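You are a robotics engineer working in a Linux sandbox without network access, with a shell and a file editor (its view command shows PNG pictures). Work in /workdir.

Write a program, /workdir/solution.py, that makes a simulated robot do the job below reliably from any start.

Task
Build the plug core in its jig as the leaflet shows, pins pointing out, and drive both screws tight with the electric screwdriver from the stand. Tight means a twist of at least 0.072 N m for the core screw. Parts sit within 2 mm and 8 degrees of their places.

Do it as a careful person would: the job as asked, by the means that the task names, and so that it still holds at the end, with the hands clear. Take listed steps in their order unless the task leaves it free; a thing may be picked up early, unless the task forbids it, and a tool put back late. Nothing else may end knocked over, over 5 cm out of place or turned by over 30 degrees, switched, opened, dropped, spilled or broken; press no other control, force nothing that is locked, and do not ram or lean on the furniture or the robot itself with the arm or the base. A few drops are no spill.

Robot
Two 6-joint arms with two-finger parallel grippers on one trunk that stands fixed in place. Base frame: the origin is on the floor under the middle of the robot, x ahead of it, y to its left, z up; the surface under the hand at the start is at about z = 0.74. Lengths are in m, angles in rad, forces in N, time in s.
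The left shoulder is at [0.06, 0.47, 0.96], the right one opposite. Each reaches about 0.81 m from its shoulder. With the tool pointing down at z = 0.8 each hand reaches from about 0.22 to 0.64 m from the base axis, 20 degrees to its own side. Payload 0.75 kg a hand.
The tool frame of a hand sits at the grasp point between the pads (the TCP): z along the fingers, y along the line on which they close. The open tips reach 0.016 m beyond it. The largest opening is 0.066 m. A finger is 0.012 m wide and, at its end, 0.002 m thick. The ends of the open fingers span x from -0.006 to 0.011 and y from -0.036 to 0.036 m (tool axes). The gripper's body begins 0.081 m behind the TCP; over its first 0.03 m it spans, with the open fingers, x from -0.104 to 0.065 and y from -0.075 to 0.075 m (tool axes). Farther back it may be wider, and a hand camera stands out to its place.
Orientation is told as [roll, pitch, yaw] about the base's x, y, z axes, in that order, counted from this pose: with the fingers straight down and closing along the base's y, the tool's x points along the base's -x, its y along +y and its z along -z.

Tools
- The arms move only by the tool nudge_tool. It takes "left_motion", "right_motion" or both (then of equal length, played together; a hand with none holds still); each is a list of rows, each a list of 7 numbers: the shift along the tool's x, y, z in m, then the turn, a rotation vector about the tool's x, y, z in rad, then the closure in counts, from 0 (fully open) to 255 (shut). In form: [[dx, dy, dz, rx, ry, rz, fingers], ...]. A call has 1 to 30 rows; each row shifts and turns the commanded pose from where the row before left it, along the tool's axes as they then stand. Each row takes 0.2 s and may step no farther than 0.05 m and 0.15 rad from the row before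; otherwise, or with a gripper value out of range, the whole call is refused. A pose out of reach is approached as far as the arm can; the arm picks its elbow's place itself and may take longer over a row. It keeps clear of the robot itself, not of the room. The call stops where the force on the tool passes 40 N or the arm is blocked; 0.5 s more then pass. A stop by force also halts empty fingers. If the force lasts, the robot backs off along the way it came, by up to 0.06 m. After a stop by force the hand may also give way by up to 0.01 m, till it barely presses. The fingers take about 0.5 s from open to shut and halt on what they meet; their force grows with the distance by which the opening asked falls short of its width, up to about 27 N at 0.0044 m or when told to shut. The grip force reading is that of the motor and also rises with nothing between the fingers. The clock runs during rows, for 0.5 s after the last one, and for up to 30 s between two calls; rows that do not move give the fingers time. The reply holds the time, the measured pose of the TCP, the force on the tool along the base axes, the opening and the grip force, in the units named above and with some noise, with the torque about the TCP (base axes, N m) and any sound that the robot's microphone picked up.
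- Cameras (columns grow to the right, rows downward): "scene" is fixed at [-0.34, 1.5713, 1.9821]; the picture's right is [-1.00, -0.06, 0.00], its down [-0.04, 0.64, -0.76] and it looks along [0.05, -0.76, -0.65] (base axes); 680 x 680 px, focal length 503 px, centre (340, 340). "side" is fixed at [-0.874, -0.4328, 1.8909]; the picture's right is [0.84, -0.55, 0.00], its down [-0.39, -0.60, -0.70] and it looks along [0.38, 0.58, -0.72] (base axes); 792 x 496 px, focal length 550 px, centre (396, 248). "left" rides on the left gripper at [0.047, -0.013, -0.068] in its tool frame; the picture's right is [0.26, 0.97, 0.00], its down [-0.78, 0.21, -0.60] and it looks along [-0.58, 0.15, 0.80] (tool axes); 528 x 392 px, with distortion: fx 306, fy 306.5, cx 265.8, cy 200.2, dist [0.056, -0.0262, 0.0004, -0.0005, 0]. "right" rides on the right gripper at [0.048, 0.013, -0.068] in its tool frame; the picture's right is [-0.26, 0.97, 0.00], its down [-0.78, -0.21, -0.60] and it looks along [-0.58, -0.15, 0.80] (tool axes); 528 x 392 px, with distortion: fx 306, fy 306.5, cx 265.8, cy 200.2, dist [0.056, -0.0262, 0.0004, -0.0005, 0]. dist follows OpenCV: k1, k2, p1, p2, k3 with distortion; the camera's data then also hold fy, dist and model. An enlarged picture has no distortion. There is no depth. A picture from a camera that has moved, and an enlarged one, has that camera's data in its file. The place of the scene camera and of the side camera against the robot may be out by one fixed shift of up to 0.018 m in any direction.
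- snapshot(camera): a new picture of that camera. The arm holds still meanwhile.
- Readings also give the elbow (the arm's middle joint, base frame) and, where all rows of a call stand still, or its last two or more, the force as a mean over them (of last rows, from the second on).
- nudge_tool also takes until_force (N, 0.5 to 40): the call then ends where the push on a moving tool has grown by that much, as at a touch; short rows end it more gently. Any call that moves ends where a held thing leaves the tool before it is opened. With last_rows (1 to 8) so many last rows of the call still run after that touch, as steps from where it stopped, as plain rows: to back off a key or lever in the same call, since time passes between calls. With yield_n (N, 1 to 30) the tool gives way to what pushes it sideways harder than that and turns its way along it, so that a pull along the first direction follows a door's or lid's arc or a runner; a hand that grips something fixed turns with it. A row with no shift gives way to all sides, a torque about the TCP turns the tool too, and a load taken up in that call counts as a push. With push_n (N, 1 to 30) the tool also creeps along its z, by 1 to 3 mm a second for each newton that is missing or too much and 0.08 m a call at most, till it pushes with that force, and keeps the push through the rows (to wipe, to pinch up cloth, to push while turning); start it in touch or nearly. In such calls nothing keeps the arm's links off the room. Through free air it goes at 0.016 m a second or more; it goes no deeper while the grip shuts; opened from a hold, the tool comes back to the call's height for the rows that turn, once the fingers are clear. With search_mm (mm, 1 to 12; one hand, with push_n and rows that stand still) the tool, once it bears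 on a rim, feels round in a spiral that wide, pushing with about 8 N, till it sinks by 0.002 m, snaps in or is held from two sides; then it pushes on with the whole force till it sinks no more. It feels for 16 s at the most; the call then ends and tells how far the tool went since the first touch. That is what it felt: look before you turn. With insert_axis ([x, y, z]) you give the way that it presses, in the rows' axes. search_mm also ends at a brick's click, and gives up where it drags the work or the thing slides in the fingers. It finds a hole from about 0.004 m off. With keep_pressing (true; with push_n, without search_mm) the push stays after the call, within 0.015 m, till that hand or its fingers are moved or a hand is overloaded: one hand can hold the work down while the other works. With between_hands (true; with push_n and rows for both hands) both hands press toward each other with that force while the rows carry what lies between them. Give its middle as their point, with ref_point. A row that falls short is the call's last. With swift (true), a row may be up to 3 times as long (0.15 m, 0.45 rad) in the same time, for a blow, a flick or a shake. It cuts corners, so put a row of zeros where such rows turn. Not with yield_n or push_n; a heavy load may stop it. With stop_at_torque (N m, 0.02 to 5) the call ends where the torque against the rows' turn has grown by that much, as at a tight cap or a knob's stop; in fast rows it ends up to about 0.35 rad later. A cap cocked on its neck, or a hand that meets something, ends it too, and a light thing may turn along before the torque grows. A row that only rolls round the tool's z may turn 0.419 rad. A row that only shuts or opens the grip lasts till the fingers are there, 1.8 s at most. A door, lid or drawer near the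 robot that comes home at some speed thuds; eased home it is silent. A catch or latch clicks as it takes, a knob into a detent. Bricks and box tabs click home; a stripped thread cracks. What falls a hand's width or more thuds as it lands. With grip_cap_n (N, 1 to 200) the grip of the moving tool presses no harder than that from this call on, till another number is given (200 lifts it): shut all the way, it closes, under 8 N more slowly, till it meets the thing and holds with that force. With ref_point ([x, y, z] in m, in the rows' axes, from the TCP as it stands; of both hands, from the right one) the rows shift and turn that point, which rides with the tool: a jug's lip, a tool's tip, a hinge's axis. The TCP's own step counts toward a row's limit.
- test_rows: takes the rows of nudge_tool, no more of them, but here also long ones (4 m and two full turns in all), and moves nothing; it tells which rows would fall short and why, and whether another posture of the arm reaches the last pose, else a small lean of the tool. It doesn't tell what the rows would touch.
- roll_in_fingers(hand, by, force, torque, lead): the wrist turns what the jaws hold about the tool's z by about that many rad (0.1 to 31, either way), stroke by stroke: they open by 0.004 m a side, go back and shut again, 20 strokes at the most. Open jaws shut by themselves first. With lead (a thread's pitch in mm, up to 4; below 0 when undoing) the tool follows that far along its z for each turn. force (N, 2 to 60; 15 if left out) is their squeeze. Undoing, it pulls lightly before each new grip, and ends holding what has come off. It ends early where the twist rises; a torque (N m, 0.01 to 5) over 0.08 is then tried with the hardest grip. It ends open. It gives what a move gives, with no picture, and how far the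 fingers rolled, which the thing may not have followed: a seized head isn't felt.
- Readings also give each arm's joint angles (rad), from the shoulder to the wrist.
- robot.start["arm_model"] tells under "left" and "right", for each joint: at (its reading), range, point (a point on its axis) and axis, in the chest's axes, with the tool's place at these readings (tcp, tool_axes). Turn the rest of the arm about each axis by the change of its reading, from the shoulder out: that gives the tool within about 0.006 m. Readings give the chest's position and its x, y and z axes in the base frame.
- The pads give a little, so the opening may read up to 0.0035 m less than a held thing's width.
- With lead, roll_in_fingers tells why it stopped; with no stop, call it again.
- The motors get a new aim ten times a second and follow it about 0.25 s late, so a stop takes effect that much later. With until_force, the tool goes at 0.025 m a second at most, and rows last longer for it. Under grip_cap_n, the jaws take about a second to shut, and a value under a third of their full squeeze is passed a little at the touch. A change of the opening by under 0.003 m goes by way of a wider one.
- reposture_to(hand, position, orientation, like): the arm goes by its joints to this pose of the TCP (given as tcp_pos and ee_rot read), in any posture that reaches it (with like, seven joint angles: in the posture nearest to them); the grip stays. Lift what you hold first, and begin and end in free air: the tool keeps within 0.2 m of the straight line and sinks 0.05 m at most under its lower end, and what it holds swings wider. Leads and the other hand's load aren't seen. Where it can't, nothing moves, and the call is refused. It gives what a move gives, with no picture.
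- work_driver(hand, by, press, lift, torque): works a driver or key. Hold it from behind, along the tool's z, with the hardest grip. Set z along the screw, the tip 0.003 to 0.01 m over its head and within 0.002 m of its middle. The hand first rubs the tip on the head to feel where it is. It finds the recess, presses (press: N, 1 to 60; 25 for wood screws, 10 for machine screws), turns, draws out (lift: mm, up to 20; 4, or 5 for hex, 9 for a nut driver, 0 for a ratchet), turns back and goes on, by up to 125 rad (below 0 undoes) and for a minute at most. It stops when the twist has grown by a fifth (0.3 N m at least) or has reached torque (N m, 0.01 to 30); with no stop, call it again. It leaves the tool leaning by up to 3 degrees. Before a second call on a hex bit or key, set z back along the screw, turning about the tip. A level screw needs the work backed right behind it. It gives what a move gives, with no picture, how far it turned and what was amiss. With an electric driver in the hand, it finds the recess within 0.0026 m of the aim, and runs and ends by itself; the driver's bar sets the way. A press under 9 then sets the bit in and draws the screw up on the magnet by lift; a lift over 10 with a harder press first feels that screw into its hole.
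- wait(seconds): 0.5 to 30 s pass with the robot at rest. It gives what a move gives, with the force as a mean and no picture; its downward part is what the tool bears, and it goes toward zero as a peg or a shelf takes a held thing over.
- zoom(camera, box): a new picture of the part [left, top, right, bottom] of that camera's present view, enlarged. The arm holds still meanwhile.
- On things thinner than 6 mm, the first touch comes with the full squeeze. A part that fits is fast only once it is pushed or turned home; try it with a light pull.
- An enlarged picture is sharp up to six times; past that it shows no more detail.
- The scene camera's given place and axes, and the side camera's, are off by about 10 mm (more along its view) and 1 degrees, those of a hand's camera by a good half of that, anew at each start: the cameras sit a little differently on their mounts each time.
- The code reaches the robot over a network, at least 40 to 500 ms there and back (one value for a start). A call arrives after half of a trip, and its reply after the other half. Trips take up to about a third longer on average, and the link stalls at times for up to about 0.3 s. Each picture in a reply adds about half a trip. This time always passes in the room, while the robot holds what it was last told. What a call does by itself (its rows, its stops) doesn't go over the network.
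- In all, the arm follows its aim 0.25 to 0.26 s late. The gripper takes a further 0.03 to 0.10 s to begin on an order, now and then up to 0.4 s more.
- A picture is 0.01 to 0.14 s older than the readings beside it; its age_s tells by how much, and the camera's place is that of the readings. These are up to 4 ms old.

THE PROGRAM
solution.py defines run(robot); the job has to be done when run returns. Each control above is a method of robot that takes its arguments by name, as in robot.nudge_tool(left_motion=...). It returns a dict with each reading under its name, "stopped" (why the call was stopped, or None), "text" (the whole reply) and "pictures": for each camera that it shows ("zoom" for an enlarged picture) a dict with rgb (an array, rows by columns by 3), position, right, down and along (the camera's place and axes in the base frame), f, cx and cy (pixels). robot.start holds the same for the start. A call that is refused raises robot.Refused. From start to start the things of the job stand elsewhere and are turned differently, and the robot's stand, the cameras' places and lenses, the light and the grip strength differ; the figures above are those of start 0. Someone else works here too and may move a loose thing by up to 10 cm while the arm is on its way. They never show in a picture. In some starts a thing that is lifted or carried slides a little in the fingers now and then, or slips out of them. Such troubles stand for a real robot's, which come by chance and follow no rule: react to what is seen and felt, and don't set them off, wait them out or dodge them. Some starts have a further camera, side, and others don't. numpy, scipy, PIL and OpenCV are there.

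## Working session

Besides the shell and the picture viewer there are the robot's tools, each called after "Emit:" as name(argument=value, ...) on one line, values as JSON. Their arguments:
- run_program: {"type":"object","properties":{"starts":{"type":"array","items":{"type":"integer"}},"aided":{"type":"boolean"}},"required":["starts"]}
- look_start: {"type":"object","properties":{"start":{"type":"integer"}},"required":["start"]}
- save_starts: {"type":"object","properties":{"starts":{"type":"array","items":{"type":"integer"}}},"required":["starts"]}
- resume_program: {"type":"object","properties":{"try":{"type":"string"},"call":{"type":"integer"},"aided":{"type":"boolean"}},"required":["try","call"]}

Start 0 reads:
time_s: 0.0
left_tcp_pos: [0.4087, 0.4331, 1.0683]
left_ee_rot: [0.002, 0.021, 0.0]
left_contact_force: [0.1, -0.3, -0.8]
left_ft_torque: [-0.01, -0.02, -0.04]
left_width: 0.0659
left_finger_force: 0.1
left_joint angles: [0.105, -0.016, 0.0, 1.562, 0.0, 1.616, 0.105]
left_elbow: [0.1152, 0.4635, 1.257]
right_tcp_pos: [0.2864, -0.0295, 1.0655]
right_ee_rot: [-0.021, 0.011, 0.005]
right_contact_force: [0.6, -0.1, -0.5]
right_ft_torque: [0.0, 0.02, 0.01]
right_width: 0.066
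right_finger_force: 0.0
right_joint angles: [1.096, 0.571, 0.0, 0.714, 0.002, 1.881, 1.089]
right_elbow: [0.1573, -0.2807, 1.1781]
chest position: [-0.0, -0.0001, 0.96]
chest axes: [[1.0, -0.0002, 0.0], [0.0002, 1.0, 0.0], [0.0, 0.0, 1.0]]
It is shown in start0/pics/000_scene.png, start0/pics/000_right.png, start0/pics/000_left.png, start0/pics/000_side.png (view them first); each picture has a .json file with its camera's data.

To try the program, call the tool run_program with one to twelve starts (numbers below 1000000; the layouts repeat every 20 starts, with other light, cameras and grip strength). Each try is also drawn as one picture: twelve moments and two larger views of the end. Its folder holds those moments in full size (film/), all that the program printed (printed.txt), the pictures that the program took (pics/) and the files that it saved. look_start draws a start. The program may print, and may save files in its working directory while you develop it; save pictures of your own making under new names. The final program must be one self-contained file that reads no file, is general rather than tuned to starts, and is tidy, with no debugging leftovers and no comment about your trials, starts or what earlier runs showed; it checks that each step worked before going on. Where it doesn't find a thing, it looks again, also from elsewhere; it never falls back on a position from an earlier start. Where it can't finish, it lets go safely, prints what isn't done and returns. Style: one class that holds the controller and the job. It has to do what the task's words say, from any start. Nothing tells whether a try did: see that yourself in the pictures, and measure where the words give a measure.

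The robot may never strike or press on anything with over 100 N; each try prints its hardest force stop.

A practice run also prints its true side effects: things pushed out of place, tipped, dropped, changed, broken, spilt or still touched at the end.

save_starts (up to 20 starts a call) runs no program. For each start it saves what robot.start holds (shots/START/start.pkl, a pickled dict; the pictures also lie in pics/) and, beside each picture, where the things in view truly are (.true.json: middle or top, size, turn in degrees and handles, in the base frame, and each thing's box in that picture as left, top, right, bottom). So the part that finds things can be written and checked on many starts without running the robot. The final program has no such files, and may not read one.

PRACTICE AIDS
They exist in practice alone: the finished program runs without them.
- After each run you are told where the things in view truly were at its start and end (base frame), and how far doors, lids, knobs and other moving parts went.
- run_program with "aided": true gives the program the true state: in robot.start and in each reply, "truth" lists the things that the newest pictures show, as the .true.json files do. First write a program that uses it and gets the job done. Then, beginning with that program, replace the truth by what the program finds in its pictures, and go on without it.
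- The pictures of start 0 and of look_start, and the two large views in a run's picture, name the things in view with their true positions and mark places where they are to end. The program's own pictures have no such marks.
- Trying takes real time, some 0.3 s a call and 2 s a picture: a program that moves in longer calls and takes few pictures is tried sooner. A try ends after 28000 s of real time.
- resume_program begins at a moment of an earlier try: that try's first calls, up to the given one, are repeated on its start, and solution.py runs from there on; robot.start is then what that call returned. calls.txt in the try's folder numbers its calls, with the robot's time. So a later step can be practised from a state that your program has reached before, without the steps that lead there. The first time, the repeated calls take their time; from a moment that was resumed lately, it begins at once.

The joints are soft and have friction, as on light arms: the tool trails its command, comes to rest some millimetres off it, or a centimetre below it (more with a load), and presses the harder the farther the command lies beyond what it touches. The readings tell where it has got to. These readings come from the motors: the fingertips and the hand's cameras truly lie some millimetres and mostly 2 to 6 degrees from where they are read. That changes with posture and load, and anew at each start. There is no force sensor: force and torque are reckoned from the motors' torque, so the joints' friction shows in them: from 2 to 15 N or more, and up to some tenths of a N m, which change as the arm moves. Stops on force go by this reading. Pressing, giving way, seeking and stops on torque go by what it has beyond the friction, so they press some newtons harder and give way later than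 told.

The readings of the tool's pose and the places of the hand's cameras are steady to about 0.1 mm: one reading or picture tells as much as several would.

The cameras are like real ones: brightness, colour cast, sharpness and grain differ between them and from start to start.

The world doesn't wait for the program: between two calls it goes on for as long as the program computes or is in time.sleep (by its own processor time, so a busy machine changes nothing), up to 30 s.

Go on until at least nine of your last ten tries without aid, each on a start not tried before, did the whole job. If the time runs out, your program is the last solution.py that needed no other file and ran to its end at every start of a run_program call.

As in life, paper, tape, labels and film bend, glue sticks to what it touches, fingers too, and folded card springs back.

```bash
cd /workdir; ls -laR . | head -60; cat start0/pics/*.json; nproc; free -g; python3 -V
```

```text
.:
total 16
drwxr-xr-x  4 agent agent 4096 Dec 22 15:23 .
drwxr-xr-x 22 root  root  4096 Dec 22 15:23 ..
drwxr-xr-x  2 agent agent 4096 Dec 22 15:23 pics
drwxr-xr-x  3 agent agent 4096 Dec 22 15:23 start0

./pics:
total 8
drwxr-xr-x 2 agent agent 4096 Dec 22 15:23 .
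drwxr-xr-x 4 agent agent 4096 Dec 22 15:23 ..

./start0:
total 12
drwxr-xr-x 3 agent agent 4096 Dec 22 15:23 .
drwxr-xr-x 4 agent agent 4096 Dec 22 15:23 ..
drwxr-xr-x 2 agent agent 4096 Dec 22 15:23 pics

./start0/pics:
total 1652
drwxr-xr-x 2 agent agent   4096 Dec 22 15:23 .
drwxr-xr-x 3 agent agent   4096 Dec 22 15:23 ..
-rw-r--r-- 1 agent agent    272 Jan  1  1970 000_left.json
-rw-r--r-- 1 agent agent 259376 Jan  1  1970 000_left.png
-rw-r--r-- 1 agent agent    279 Jan  1  1970 000_right.json
-rw-r--r-- 1 agent agent 238754 Jan  1  1970 000_right.png
-rw-r--r-- 1 agent agent    196 Jan  1  1970 000_scene.json
-rw-r--r-- 1 agent agent 584113 Jan  1  1970 000_scene.png
-rw-r--r-- 1 agent agent    197 Jan  1  1970 000_side.json
-rw-r--r-- 1 agent agent 573834 Jan  1  1970 000_side.png
{"position": [0.3619, 0.421, 1.1362], "right": [-0.2559, 0.9667, 0.007], "down": [0.788, 0.2044, 0.5808], "along": [0.5601, 0.1542, -0.814], "f": 306.0, "cx": 265.8, "cy": 200.2, "fy": 306.5, "dist": [0.056, -0.0262, 0.0004, -0.0005, 0], "model": "radial", "age_s": 0.098}{"position": [0.2402, -0.0164, 1.1333], "right": [0.2502, 0.9679, -0.0223], "down": [0.7831, -0.1887, 0.5925], "along": [0.5693, -0.1657, -0.8052], "f": 306.0, "cx": 265.8, "cy": 200.2, "fy": 306.5, "dist": [0.056, -0.0262, 0.0004, -0.0005, 0], "model": "radial", "age_s": 0.087}{"position": [-0.34, 1.5713, 1.9821], "right": [-0.998, -0.0628, 0.0], "down": [-0.0406, 0.6443, -0.7637], "along": [0.048, -0.7622, -0.6456], "f": 503.1, "cx": 340.0, "cy": 340.0, "age_s": 0.065}{"position": [-0.874, -0.4328, 1.8909], "right": [0.8352, -0.55, 0.0], "down": [-0.3934, -0.5973, -0.6989], "along": [0.3844, 0.5837, -0.7152], "f": 549.5, "cx": 396.0, "cy": 248.0, "age_s": 0.094}2
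               total        used        free      shared  buff/cache   available
Mem:               3           0           3           0           0           3
Swap:              0           0           0
Python 3.13.15
```

View /workdir/start0/pics/000_scene.png

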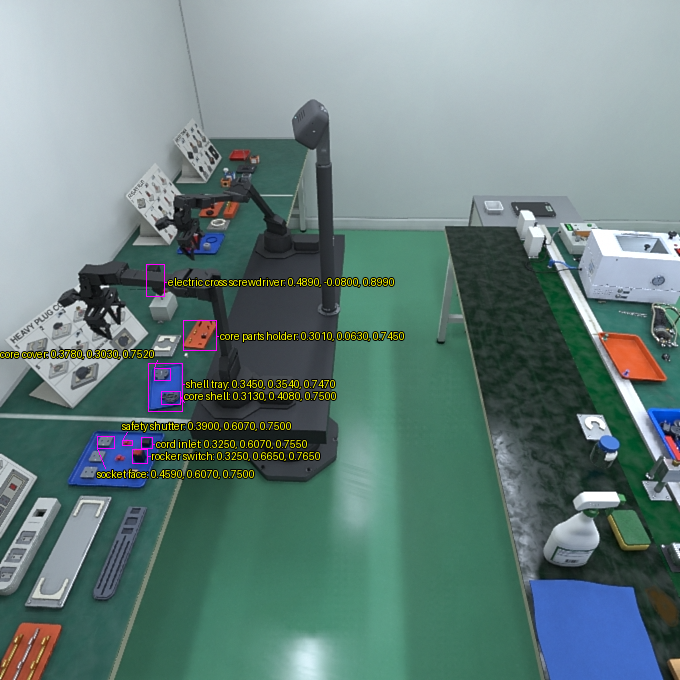

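View /workdir/start0/pics/000_right.png

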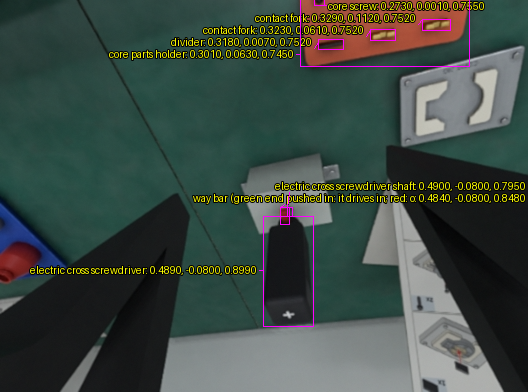

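View /workdir/start0/pics/000_left.png

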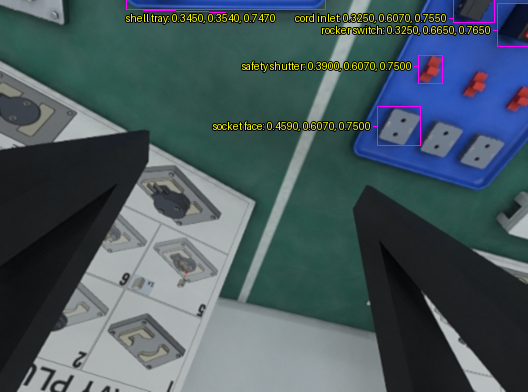

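View /workdir/start0/pics/000_side.png

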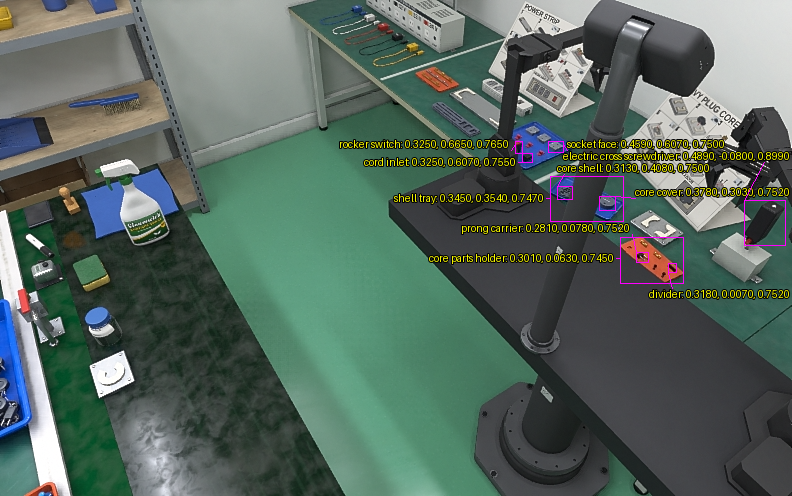

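Emit:
save_starts(starts=[0,1,2,3,4,5,6,7,8,9,10,11,12,13,14,15,16,17,18,19])

```text
shots/0: start.pkl, pics/000_scene.true.json, pics/000_right.true.json, pics/000_left.true.json, pics/000_side.true.json
shots/1: start.pkl, pics/000_scene.true.json, pics/000_right.true.json, pics/000_left.true.json, pics/000_side.true.json
shots/2: start.pkl, pics/000_scene.true.json, pics/000_right.true.json, pics/000_left.true.json, pics/000_side.true.json
shots/3: start.pkl, pics/000_scene.true.json, pics/000_right.true.json, pics/000_left.true.json, pics/000_side.true.json
shots/4: start.pkl, pics/000_scene.true.json, pics/000_right.true.json, pics/000_left.true.json, pics/000_side.true.json
shots/5: start.pkl, pics/000_scene.true.json, pics/000_right.true.json, pics/000_left.true.json, pics/000_side.true.json
shots/6: start.pkl, pics/000_scene.true.json, pics/000_right.true.json, pics/000_left.true.json, pics/000_side.true.json
shots/7: start.pkl, pics/000_scene.true.json, pics/000_right.true.json, pics/000_left.true.json, pics/000_side.true.json
shots/8: start.pkl, pics/000_scene.true.json, pics/000_right.true.json, pics/000_left.true.json, pics/000_side.true.json
shots/9: start.pkl, pics/000_scene.true.json, pics/000_right.true.json, pics/000_left.true.json, pics/000_side.true.json
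shots/10: start.pkl, pics/000_scene.true.json, pics/000_right.true.json, pics/000_left.true.json, pics/000_side.true.json
shots/11: start.pkl, pics/000_scene.true.json, pics/000_right.true.json, pics/000_left.true.json, pics/000_side.true.json
shots/12: start.pkl, pics/000_scene.true.json, pics/000_right.true.json, pics/000_left.true.json, pics/000_side.true.json
shots/13: start.pkl, pics/000_scene.true.json, pics/000_right.true.json, pics/000_left.true.json, pics/000_side.true.json
shots/14: start.pkl, pics/000_scene.true.json, pics/000_right.true.json, pics/000_left.true.json, pics/000_side.true.json
shots/15: start.pkl, pics/000_scene.true.json, pics/000_right.true.json, pics/000_left.true.json, pics/000_side.true.json
shots/16: start.pkl, pics/000_scene.true.json, pics/000_right.true.json, pics/000_left.true.json, pics/000_side.true.json
shots/17: start.pkl, pics/000_scene.true.json, pics/000_right.true.json, pics/000_left.true.json, pics/000_side.true.json
shots/18: start.pkl, pics/000_scene.true.json, pics/000_right.true.json, pics/000_left.true.json, pics/000_side.true.json
shots/19: start.pkl, pics/000_scene.true.json, pics/000_right.true.json, pics/000_left.true.json, pics/000_side.true.json
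```

```bash
cd /workdir; ls shots/0 shots/0/pics; for c in scene right left side; do echo == $c; cat shots/0/pics/000_$c.true.json; echo; done; python3 -c "
import pickle
d=pickle.load(open('shots/0/start.pkl','rb'))
for k,v in d.items():
    if k=='pictures':
        for c,p in v.items(): print(c,{a:(b if a!='rgb' else b.shape) for a,b in p.items()})
    else: print(k,repr(v))
"; pip list 2>/dev/null; which gcc g++ cc
```

```text
shots/0:
pics
start.pkl

shots/0/pics:
000_left.json
000_left.png
000_left.true.json
000_right.json
000_right.png
000_right.true.json
000_scene.json
000_scene.png
000_scene.true.json
000_side.json
000_side.png
000_side.true.json
== scene
{"time_s": 0.0, "things": [{"name": "core shell", "centre": [0.313, 0.408, 0.75], "size": [0.06, 0.05, 0.012], "yaw": -3.0, "tilt": 0, "foot_top_z": [0.744, 0.756], "box": [161, 391, 180, 404]}, {"name": "core cover", "centre": [0.378, 0.303, 0.752], "size": [0.058, 0.05, 0.016], "yaw": 104.0, "tilt": 0, "foot_top_z": [0.744, 0.76], "box": [154, 368, 170, 380]}, {"name": "contact fork", "centre": [0.329, 0.112, 0.752], "size": [0.022, 0.004, 0.016], "yaw": -96.0, "tilt": 0, "foot_top_z": [0.744, 0.76]}, {"name": "contact fork", "centre": [0.323, 0.061, 0.752], "size": [0.022, 0.004, 0.016], "yaw": -96.0, "tilt": 0, "foot_top_z": [0.744, 0.76]}, {"name": "divider", "centre": [0.318, 0.007, 0.752], "size": [0.026, 0.003, 0.016], "yaw": -96.0, "tilt": 0, "foot_top_z": [0.744, 0.76]}, {"name": "prong carrier", "centre": [0.281, 0.078, 0.752], "size": [0.029, 0.017, 0.016], "yaw": -96.0, "tilt": 0, "foot_top_z": [0.744, 0.76]}, {"name": "core screw", "centre": [0.273, 0.001, 0.755], "size": [0.009, 0.009, 0.021], "yaw": -96.0, "tilt": 0, "foot_top_z": [0.744, 0.765]}, {"name": "electric cross screwdriver", "centre":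 [0.489, -0.08, 0.899], "size": [0.042, 0.042, 0.134], "yaw": -90.0, "tilt": 0, "foot_top_z": [0.832, 0.966], "box": [146, 264, 164, 296]}, {"name": "way bar (green end pushed in: it drives in; red: o", "centre": [0.484, -0.08, 0.848], "moves": "slides", "axis": [-1.0, 0.0, -0.01], "now": 0.005, "shut_open": [-0.005, 0.005]}, {"name": "core parts holder", "centre": [0.301, 0.063, 0.745], "size": [0.164, 0.084, 0.01], "yaw": -96.0, "tilt": 0, "foot_top_z": [0.74, 0.75], "box": [183, 320, 216, 350]}, {"name": "electric cross screwdriver shaft", "centre": [0.49, -0.08, 0.795], "moves": "turns", "axis": [-0.01, 0.0, 1.0], "pivot": [0.49, -0.08, 0.746], "now": 0.0, "shut_open": [0.0, 360.0]}, {"name": "shell tray", "centre": [0.345, 0.354, 0.747], "size": [0.21, 0.11, 0.014], "yaw": -74.0, "tilt": 0, "foot_top_z": [0.74, 0.754], "box": [148, 363, 182, 411]}, {"name": "safety shutter", "centre": [0.39, 0.607, 0.75], "size": [0.012, 0.026, 0.013], "yaw": -90.0, "tilt": 0, "foot_top_z": [0.744, 0.757], "box": [122, 440, 132, 445]}, {"name": "socket face", "centre": [0.459, 0.607, 0.75], "size": [0.036, 0.04, 0.012], "yaw": -90.0, "tilt": 0, "foot_top_z": [0.744, 0.756], "box": [97, 436, 114, 448]}, {"name": "cord inlet", "centre": [0.325, 0.607, 0.755], "size": [0.023, 0.024, 0.022], "yaw": -90.0, "tilt": 0, "foot_top_z": [0.744, 0.766], "box": [141, 437, 152, 448]}, {"name": "rocker switch", "centre": [0.325, 0.665, 0.765], "size": [0.022, 0.03, 0.042], "yaw": -90.0, "tilt": 0, "foot_top_z": [0.744, 0.786], "box": [132, 449, 147, 463]}]}
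== right
{"time_s": 0.0, "things": [{"name": "core shell", "centre": [0.313, 0.408, 0.75], "size": [0.06, 0.05, 0.012], "yaw": -3.0, "tilt": 0, "foot_top_z": [0.744, 0.756]}, {"name": "core cover", "centre": [0.378, 0.303, 0.752], "size": [0.058, 0.05, 0.016], "yaw": 104.0, "tilt": 0, "foot_top_z": [0.744, 0.76]}, {"name": "contact fork", "centre": [0.329, 0.112, 0.752], "size": [0.022, 0.004, 0.016], "yaw": -96.0, "tilt": 0, "foot_top_z": [0.744, 0.76], "box": [422, 19, 450, 30]}, {"name": "contact fork", "centre": [0.323, 0.061, 0.752], "size": [0.022, 0.004, 0.016], "yaw": -96.0, "tilt": 0, "foot_top_z": [0.744, 0.76], "box": [370, 29, 395, 40]}, {"name": "divider", "centre": [0.318, 0.007, 0.752], "size": [0.026, 0.003, 0.016], "yaw": -96.0, "tilt": 0, "foot_top_z": [0.744, 0.76], "box": [318, 39, 343, 49]}, {"name": "prong carrier", "centre": [0.281, 0.078, 0.752], "size": [0.029, 0.017, 0.016], "yaw": -96.0, "tilt": 0, "foot_top_z": [0.744, 0.76]}, {"name": "core screw", "centre": [0.273, 0.001, 0.755], "size": [0.009, 0.009, 0.021], "yaw": -96.0, "tilt": 0, "foot_top_z": [0.744, 0.765], "box": [314, -1, 324, 5]}, {"name": "electric cross screwdriver", "centre": [0.489, -0.08, 0.899], "size": [0.042, 0.042, 0.134], "yaw": -90.0, "tilt": 0, "foot_top_z": [0.832, 0.966], "box": [263, 216, 313, 326]}, {"name": "way bar (green end pushed in: it drives in; red: o", "centre": [0.484, -0.08, 0.848], "moves": "slides", "axis": [-1.0, 0.0, -0.01], "now": 0.005, "shut_open": [-0.005, 0.005], "box": [280, 207, 289, 224]}, {"name": "core parts holder", "centre": [0.301, 0.063, 0.745], "size": [0.164, 0.084, 0.01], "yaw": -96.0, "tilt": 0, "foot_top_z": [0.74, 0.75], "box": [300, -2, 469, 66]}, {"name": "electric cross screwdriver shaft", "centre": [0.49, -0.08, 0.795], "moves":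 "turns", "axis": [-0.01, 0.0, 1.0], "pivot": [0.49, -0.08, 0.746], "now": 0.0, "shut_open": [0.0, 360.0], "box": [287, 207, 292, 216]}, {"name": "shell tray", "centre": [0.345, 0.354, 0.747], "size": [0.21, 0.11, 0.014], "yaw": -74.0, "tilt": 0, "foot_top_z": [0.74, 0.754]}, {"name": "safety shutter", "centre": [0.39, 0.607, 0.75], "size": [0.012, 0.026, 0.013], "yaw": -90.0, "tilt": 0, "foot_top_z": [0.744, 0.757]}, {"name": "socket face", "centre": [0.459, 0.607, 0.75], "size": [0.036, 0.04, 0.012], "yaw": -90.0, "tilt": 0, "foot_top_z": [0.744, 0.756]}, {"name": "cord inlet", "centre": [0.325, 0.607, 0.755], "size": [0.023, 0.024, 0.022], "yaw": -90.0, "tilt": 0, "foot_top_z": [0.744, 0.766]}, {"name": "rocker switch", "centre": [0.325, 0.665, 0.765], "size": [0.022, 0.03, 0.042], "yaw": -90.0, "tilt": 0, "foot_top_z": [0.744, 0.786]}]}
== left
{"time_s": 0.0, "things": [{"name": "core shell", "centre": [0.313, 0.408, 0.75], "size": [0.06, 0.05, 0.012], "yaw": -3.0, "tilt": 0, "foot_top_z": [0.744, 0.756]}, {"name": "core cover", "centre": [0.378, 0.303, 0.752], "size": [0.058, 0.05, 0.016], "yaw": 104.0, "tilt": 0, "foot_top_z": [0.744, 0.76]}, {"name": "contact fork", "centre": [0.329, 0.112, 0.752], "size": [0.022, 0.004, 0.016], "yaw": -96.0, "tilt": 0, "foot_top_z": [0.744, 0.76]}, {"name": "contact fork", "centre": [0.323, 0.061, 0.752], "size": [0.022, 0.004, 0.016], "yaw": -96.0, "tilt": 0, "foot_top_z": [0.744, 0.76]}, {"name": "divider", "centre": [0.318, 0.007, 0.752], "size": [0.026, 0.003, 0.016], "yaw": -96.0, "tilt": 0, "foot_top_z": [0.744, 0.76]}, {"name": "prong carrier", "centre": [0.281, 0.078, 0.752], "size": [0.029, 0.017, 0.016], "yaw": -96.0, "tilt": 0, "foot_top_z": [0.744, 0.76]}, {"name": "core screw", "centre": [0.273, 0.001, 0.755], "size":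 [0.009, 0.009, 0.021], "yaw": -96.0, "tilt": 0, "foot_top_z": [0.744, 0.765]}, {"name": "electric cross screwdriver", "centre": [0.489, -0.08, 0.899], "size": [0.042, 0.042, 0.134], "yaw": -90.0, "tilt": 0, "foot_top_z": [0.832, 0.966]}, {"name": "way bar (green end pushed in: it drives in; red: o", "centre": [0.484, -0.08, 0.848], "moves": "slides", "axis": [-1.0, 0.0, -0.01], "now": 0.005, "shut_open": [-0.005, 0.005]}, {"name": "core parts holder", "centre": [0.301, 0.063, 0.745], "size": [0.164, 0.084, 0.01], "yaw": -96.0, "tilt": 0, "foot_top_z": [0.74, 0.75]}, {"name": "electric cross screwdriver shaft", "centre": [0.49, -0.08, 0.795], "moves": "turns", "axis": [-0.01, 0.0, 1.0], "pivot": [0.49, -0.08, 0.746], "now": 0.0, "shut_open": [0.0, 360.0]}, {"name": "shell tray", "centre": [0.345, 0.354, 0.747], "size": [0.21, 0.11, 0.014], "yaw": -74.0, "tilt": 0, "foot_top_z": [0.74, 0.754], "box": [126, -2, 325, 9]}, {"name": "safety shutter", "centre": [0.39, 0.607, 0.75], "size": [0.012, 0.026, 0.013], "yaw": -90.0, "tilt": 0, "foot_top_z": [0.744, 0.757], "box": [418, 55, 442, 83]}, {"name": "socket face", "centre": [0.459, 0.607, 0.75], "size": [0.036, 0.04, 0.012], "yaw": -90.0, "tilt": 0, "foot_top_z": [0.744, 0.756], "box": [377, 106, 420, 145]}, {"name": "cord inlet", "centre": [0.325, 0.607, 0.755], "size": [0.023, 0.024, 0.022], "yaw": -90.0, "tilt": 0, "foot_top_z": [0.744, 0.766], "box": [453, -2, 494, 22]}, {"name": "rocker switch", "centre": [0.325, 0.665, 0.765], "size": [0.022, 0.03, 0.042], "yaw": -90.0, "tilt": 0, "foot_top_z": [0.744, 0.786], "box": [497, 3, 538, 46]}]}
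== side
{"time_s": 0.0, "things": [{"name": "core shell", "centre": [0.313, 0.408, 0.75], "size": [0.06, 0.05, 0.012], "yaw": -3.0, "tilt": 0, "foot_top_z": [0.744, 0.756], "box": [557, 186, 572, 199]}, {"name": "core cover", "centre": [0.378, 0.303, 0.752], "size": [0.058, 0.05, 0.016], "yaw": 104.0, "tilt": 0, "foot_top_z": [0.744, 0.76], "box": [599, 196, 615, 210]}, {"name": "contact fork", "centre": [0.329, 0.112, 0.752], "size": [0.022, 0.004, 0.016], "yaw": -96.0, "tilt": 0, "foot_top_z": [0.744, 0.76]}, {"name": "contact fork", "centre": [0.323, 0.061, 0.752], "size": [0.022, 0.004, 0.016], "yaw": -96.0, "tilt": 0, "foot_top_z": [0.744, 0.76]}, {"name": "divider", "centre": [0.318, 0.007, 0.752], "size": [0.026, 0.003, 0.016], "yaw": -96.0, "tilt": 0, "foot_top_z": [0.744, 0.76], "box": [668, 263, 676, 272]}, {"name": "prong carrier", "centre": [0.281, 0.078, 0.752], "size": [0.029, 0.017, 0.016], "yaw": -96.0, "tilt": 0, "foot_top_z": [0.744, 0.76], "box": [636, 252, 648, 262]}, {"name": "core screw", "centre": [0.273, 0.001, 0.755], "size": [0.009, 0.009, 0.021], "yaw": -96.0, "tilt": 0, "foot_top_z": [0.744, 0.765]}, {"name": "electric cross screwdriver", "centre": [0.489, -0.08, 0.899], "size": [0.042, 0.042, 0.134], "yaw": -90.0, "tilt": 0, "foot_top_z": [0.832, 0.966], "box": [744, 200, 785, 245]}, {"name": "way bar (green end pushed in: it drives in; red: o", "centre": [0.484, -0.08, 0.848], "moves": "slides", "axis": [-1.0, 0.0, -0.01], "now": 0.005, "shut_open": [-0.005, 0.005]}, {"name": "core parts holder", "centre": [0.301, 0.063, 0.745], "size": [0.164, 0.084, 0.01], "yaw": -96.0, "tilt": 0, "foot_top_z": [0.74, 0.75], "box": [620, 237, 683, 283]}, {"name": "electric cross screwdriver shaft", "centre": [0.49, -0.08, 0.795], "moves": "turns", "axis":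 [-0.01, 0.0, 1.0], "pivot": [0.49, -0.08, 0.746], "now": 0.0, "shut_open": [0.0, 360.0]}, {"name": "shell tray", "centre": [0.345, 0.354, 0.747], "size": [0.21, 0.11, 0.014], "yaw": -74.0, "tilt": 0, "foot_top_z": [0.74, 0.754], "box": [550, 176, 623, 221]}, {"name": "safety shutter", "centre": [0.39, 0.607, 0.75], "size": [0.012, 0.026, 0.013], "yaw": -90.0, "tilt": 0, "foot_top_z": [0.744, 0.757]}, {"name": "socket face", "centre": [0.459, 0.607, 0.75], "size": [0.036, 0.04, 0.012], "yaw": -90.0, "tilt": 0, "foot_top_z": [0.744, 0.756], "box": [548, 141, 563, 152]}, {"name": "cord inlet", "centre": [0.325, 0.607, 0.755], "size": [0.023, 0.024, 0.022], "yaw": -90.0, "tilt": 0, "foot_top_z": [0.744, 0.766], "box": [522, 153, 532, 162]}, {"name": "rocker switch", "centre": [0.325, 0.665, 0.765], "size": [0.022, 0.03, 0.042], "yaw": -90.0, "tilt": 0, "foot_top_z": [0.744, 0.786], "box": [515, 141, 522, 153]}]}
stopped None
text 'time_s: 0.0\nleft_tcp_pos: [0.4087, 0.4331, 1.0683]\nleft_ee_rot: [0.002, 0.021, 0.0]\nleft_contact_force: [0.1, -0.3, -0.8]\nleft_ft_torque: [-0.01, -0.02, -0.04]\nleft_width: 0.0659\nleft_finger_force: 0.1\nleft_joint angles: [0.105, -0.016, 0.0, 1.562, 0.0, 1.616, 0.105]\nleft_elbow: [0.1152, 0.4635, 1.257]\nright_tcp_pos: [0.2864, -0.0295, 1.0655]\nright_ee_rot: [-0.021, 0.011, 0.005]\nright_contact_force: [0.6, -0.1, -0.5]\nright_ft_torque: [0.0, 0.02, 0.01]\nright_width: 0.066\nright_finger_force: 0.0\nright_joint angles: [1.096, 0.571, 0.0, 0.714, 0.002, 1.881, 1.089]\nright_elbow: [0.1573, -0.2807, 1.1781]\nchest position: [-0.0, -0.0001, 0.96]\nchest axes: [[1.0, -0.0002, 0.0], [0.0002, 1.0, 0.0], [0.0, 0.0, 1.0]]'
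time_s 0.0
left_tcp_pos [0.4087, 0.4331, 1.0683]
left_ee_rot [0.002, 0.021, 0.0]
left_contact_force [0.1, -0.3, -0.8]
left_ft_torque [-0.01, -0.02, -0.04]
left_width 0.0659
left_finger_force 0.1
left_joint angles [0.105, -0.016, 0.0, 1.562, 0.0, 1.616, 0.105]
left_elbow [0.1152, 0.4635, 1.257]
right_tcp_pos [0.2864, -0.0295, 1.0655]
right_ee_rot [-0.021, 0.011, 0.005]
right_contact_force [0.6, -0.1, -0.5]
right_ft_torque [0.0, 0.02, 0.01]
right_width 0.066
right_finger_force 0.0
right_joint angles [1.096, 0.571, 0.0, 0.714, 0.002, 1.881, 1.089]
right_elbow [0.1573, -0.2807, 1.1781]
chest position [-0.0, -0.0001, 0.96]
chest axes [[1.0, -0.0002, 0.0], [0.0002, 1.0, 0.0], [0.0, 0.0, 1.0]]
scene {'position': array([-0.34  ,  1.5713,  1.9821]), 'right': array([-0.998 , -0.0628,  0.    ]), 'down': array([-0.0406,  0.6443, -0.7637]), 'along': array([ 0.048 , -0.7622, -0.6456]), 'f': 503.1, 'cx': 340.0, 'cy': 340.0, 'age_s': 0.065, 'rgb': (680, 680, 3)}
right {'position': array([ 0.2402, -0.0164,  1.1333]), 'right': array([ 0.2502,  0.9679, -0.0223]), 'down': array([ 0.7831, -0.1887,  0.5925]), 'along': array([ 0.5693, -0.1657, -0.8052]), 'f': 306.0, 'cx': 265.8, 'cy': 200.2, 'fy': 306.5, 'dist': array([ 0.056 , -0.0262,  0.0004, -0.0005,  0.    ]), 'model': 'radial', 'age_s': 0.087, 'rgb': (392, 528, 3)}
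left {'position': array([0.3619, 0.421 , 1.1362]), 'right': array([-0.2559,  0.9667,  0.007 ]), 'down': array([0.788 , 0.2044, 0.5808]), 'along': array([ 0.5601,  0.1542, -0.814 ]), 'f': 306.0, 'cx': 265.8, 'cy': 200.2, 'fy': 306.5, 'dist': array([ 0.056 , -0.0262,  0.0004, -0.0005,  0.    ]), 'model': 'radial', 'age_s': 0.098, 'rgb': (392, 528, 3)}
side {'position': array([-0.874 , -0.4328,  1.8909]), 'right': array([ 0.8352, -0.55  ,  0.    ]), 'down': array([-0.3934, -0.5973, -0.6989]), 'along': array([ 0.3844,  0.5837, -0.7152]), 'f': 549.5, 'cx': 396.0, 'cy': 248.0, 'age_s': 0.094, 'rgb': (496, 792, 3)}
arm_model {'left': {'at': [0.10489, -0.01536, 0.0, 1.56259, 0.00087, 1.616, 0.10489], 'range': [[-3.05433, 3.05433], [-1.81514, 1.22173], [0.0, 0.0], [0.03491, 3.10669], [-3.05433, 3.05433], [-1.8326, 2.19911], [-3.05433, 3.05433]], 'point': [[0.06, 0.47, -0.048], [0.06, 0.47, 0.0], [0.06, 0.47, 0.0], [0.1147, 0.4642, 0.3009], [0.3135, 0.4433, 0.3056], [0.4129, 0.4328, 0.3079], [0.4106, 0.433, 0.2032]], 'axis': [[0.0, 0.0, -1.0], [0.1048, 0.9945, 0.0], [0.0, 0.0, 0.0], [0.1048, 0.9945, 0.0], [-0.9942, 0.1048, -0.0234], [0.1048, 0.9945, -0.0008], [0.0218, -0.0015, 0.9998]], 'slides': [False, False, False, False, False, False, False], 'tcp': [0.4086, 0.4331, 0.1082], 'tool_axes': [[-0.9998, -0.0006, 0.021], [-0.0006, 1.0, 0.0015], [-0.021, 0.0015, -0.9998]]}, 'right': {'at': [1.09572, 0.57055, 0.0, 0.71332, 0.00105, 1.88112, 1.08891], 'range': [[-3.05433, 3.05433], [-1.81514, 1.22173], [0.0, 0.0], [0.03491, 3.10669], [-3.05433, 3.05433], [-1.8326, 2.19911], [-3.05433, 3.05433]], 'point': [[0.06, -0.47, -0.0481], [0.06, -0.47, 0.0], [0.06, -0.47, 0.0], [0.157, -0.2813, 0.2203], [0.2447, -0.1108, 0.2769], [0.2886, -0.0255, 0.3052], [0.2874, -0.0276, 0.2005]], 'axis': [[0.0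, 0.0, 1.0], [-0.8893, 0.4573, 0.0], [0.0, 0.0, 0.0], [-0.8893, 0.4573, 0.0], [0.4386, 0.8529, 0.283], [-0.8894, 0.4571, 0.001], [-0.0116, -0.0203, -0.9997]], 'slides': [False, False, False, False, False, False, False], 'tcp': [0.2864, -0.0295, 0.1055], 'tool_axes': [[-0.9999, -0.0063, 0.0109], [-0.0065, 0.9998, -0.0203], [-0.0108, -0.0203, -0.9997]]}}which: no gcc in (/usr/local/sbin:/usr/local/bin:/usr/sbin:/usr/bin:/sbin:/bin)
which: no g++ in (/usr/local/sbin:/usr/local/bin:/usr/sbin:/usr/bin:/sbin:/bin)
which: no cc in (/usr/local/sbin:/usr/local/bin:/usr/sbin:/usr/bin:/sbin:/bin)
```

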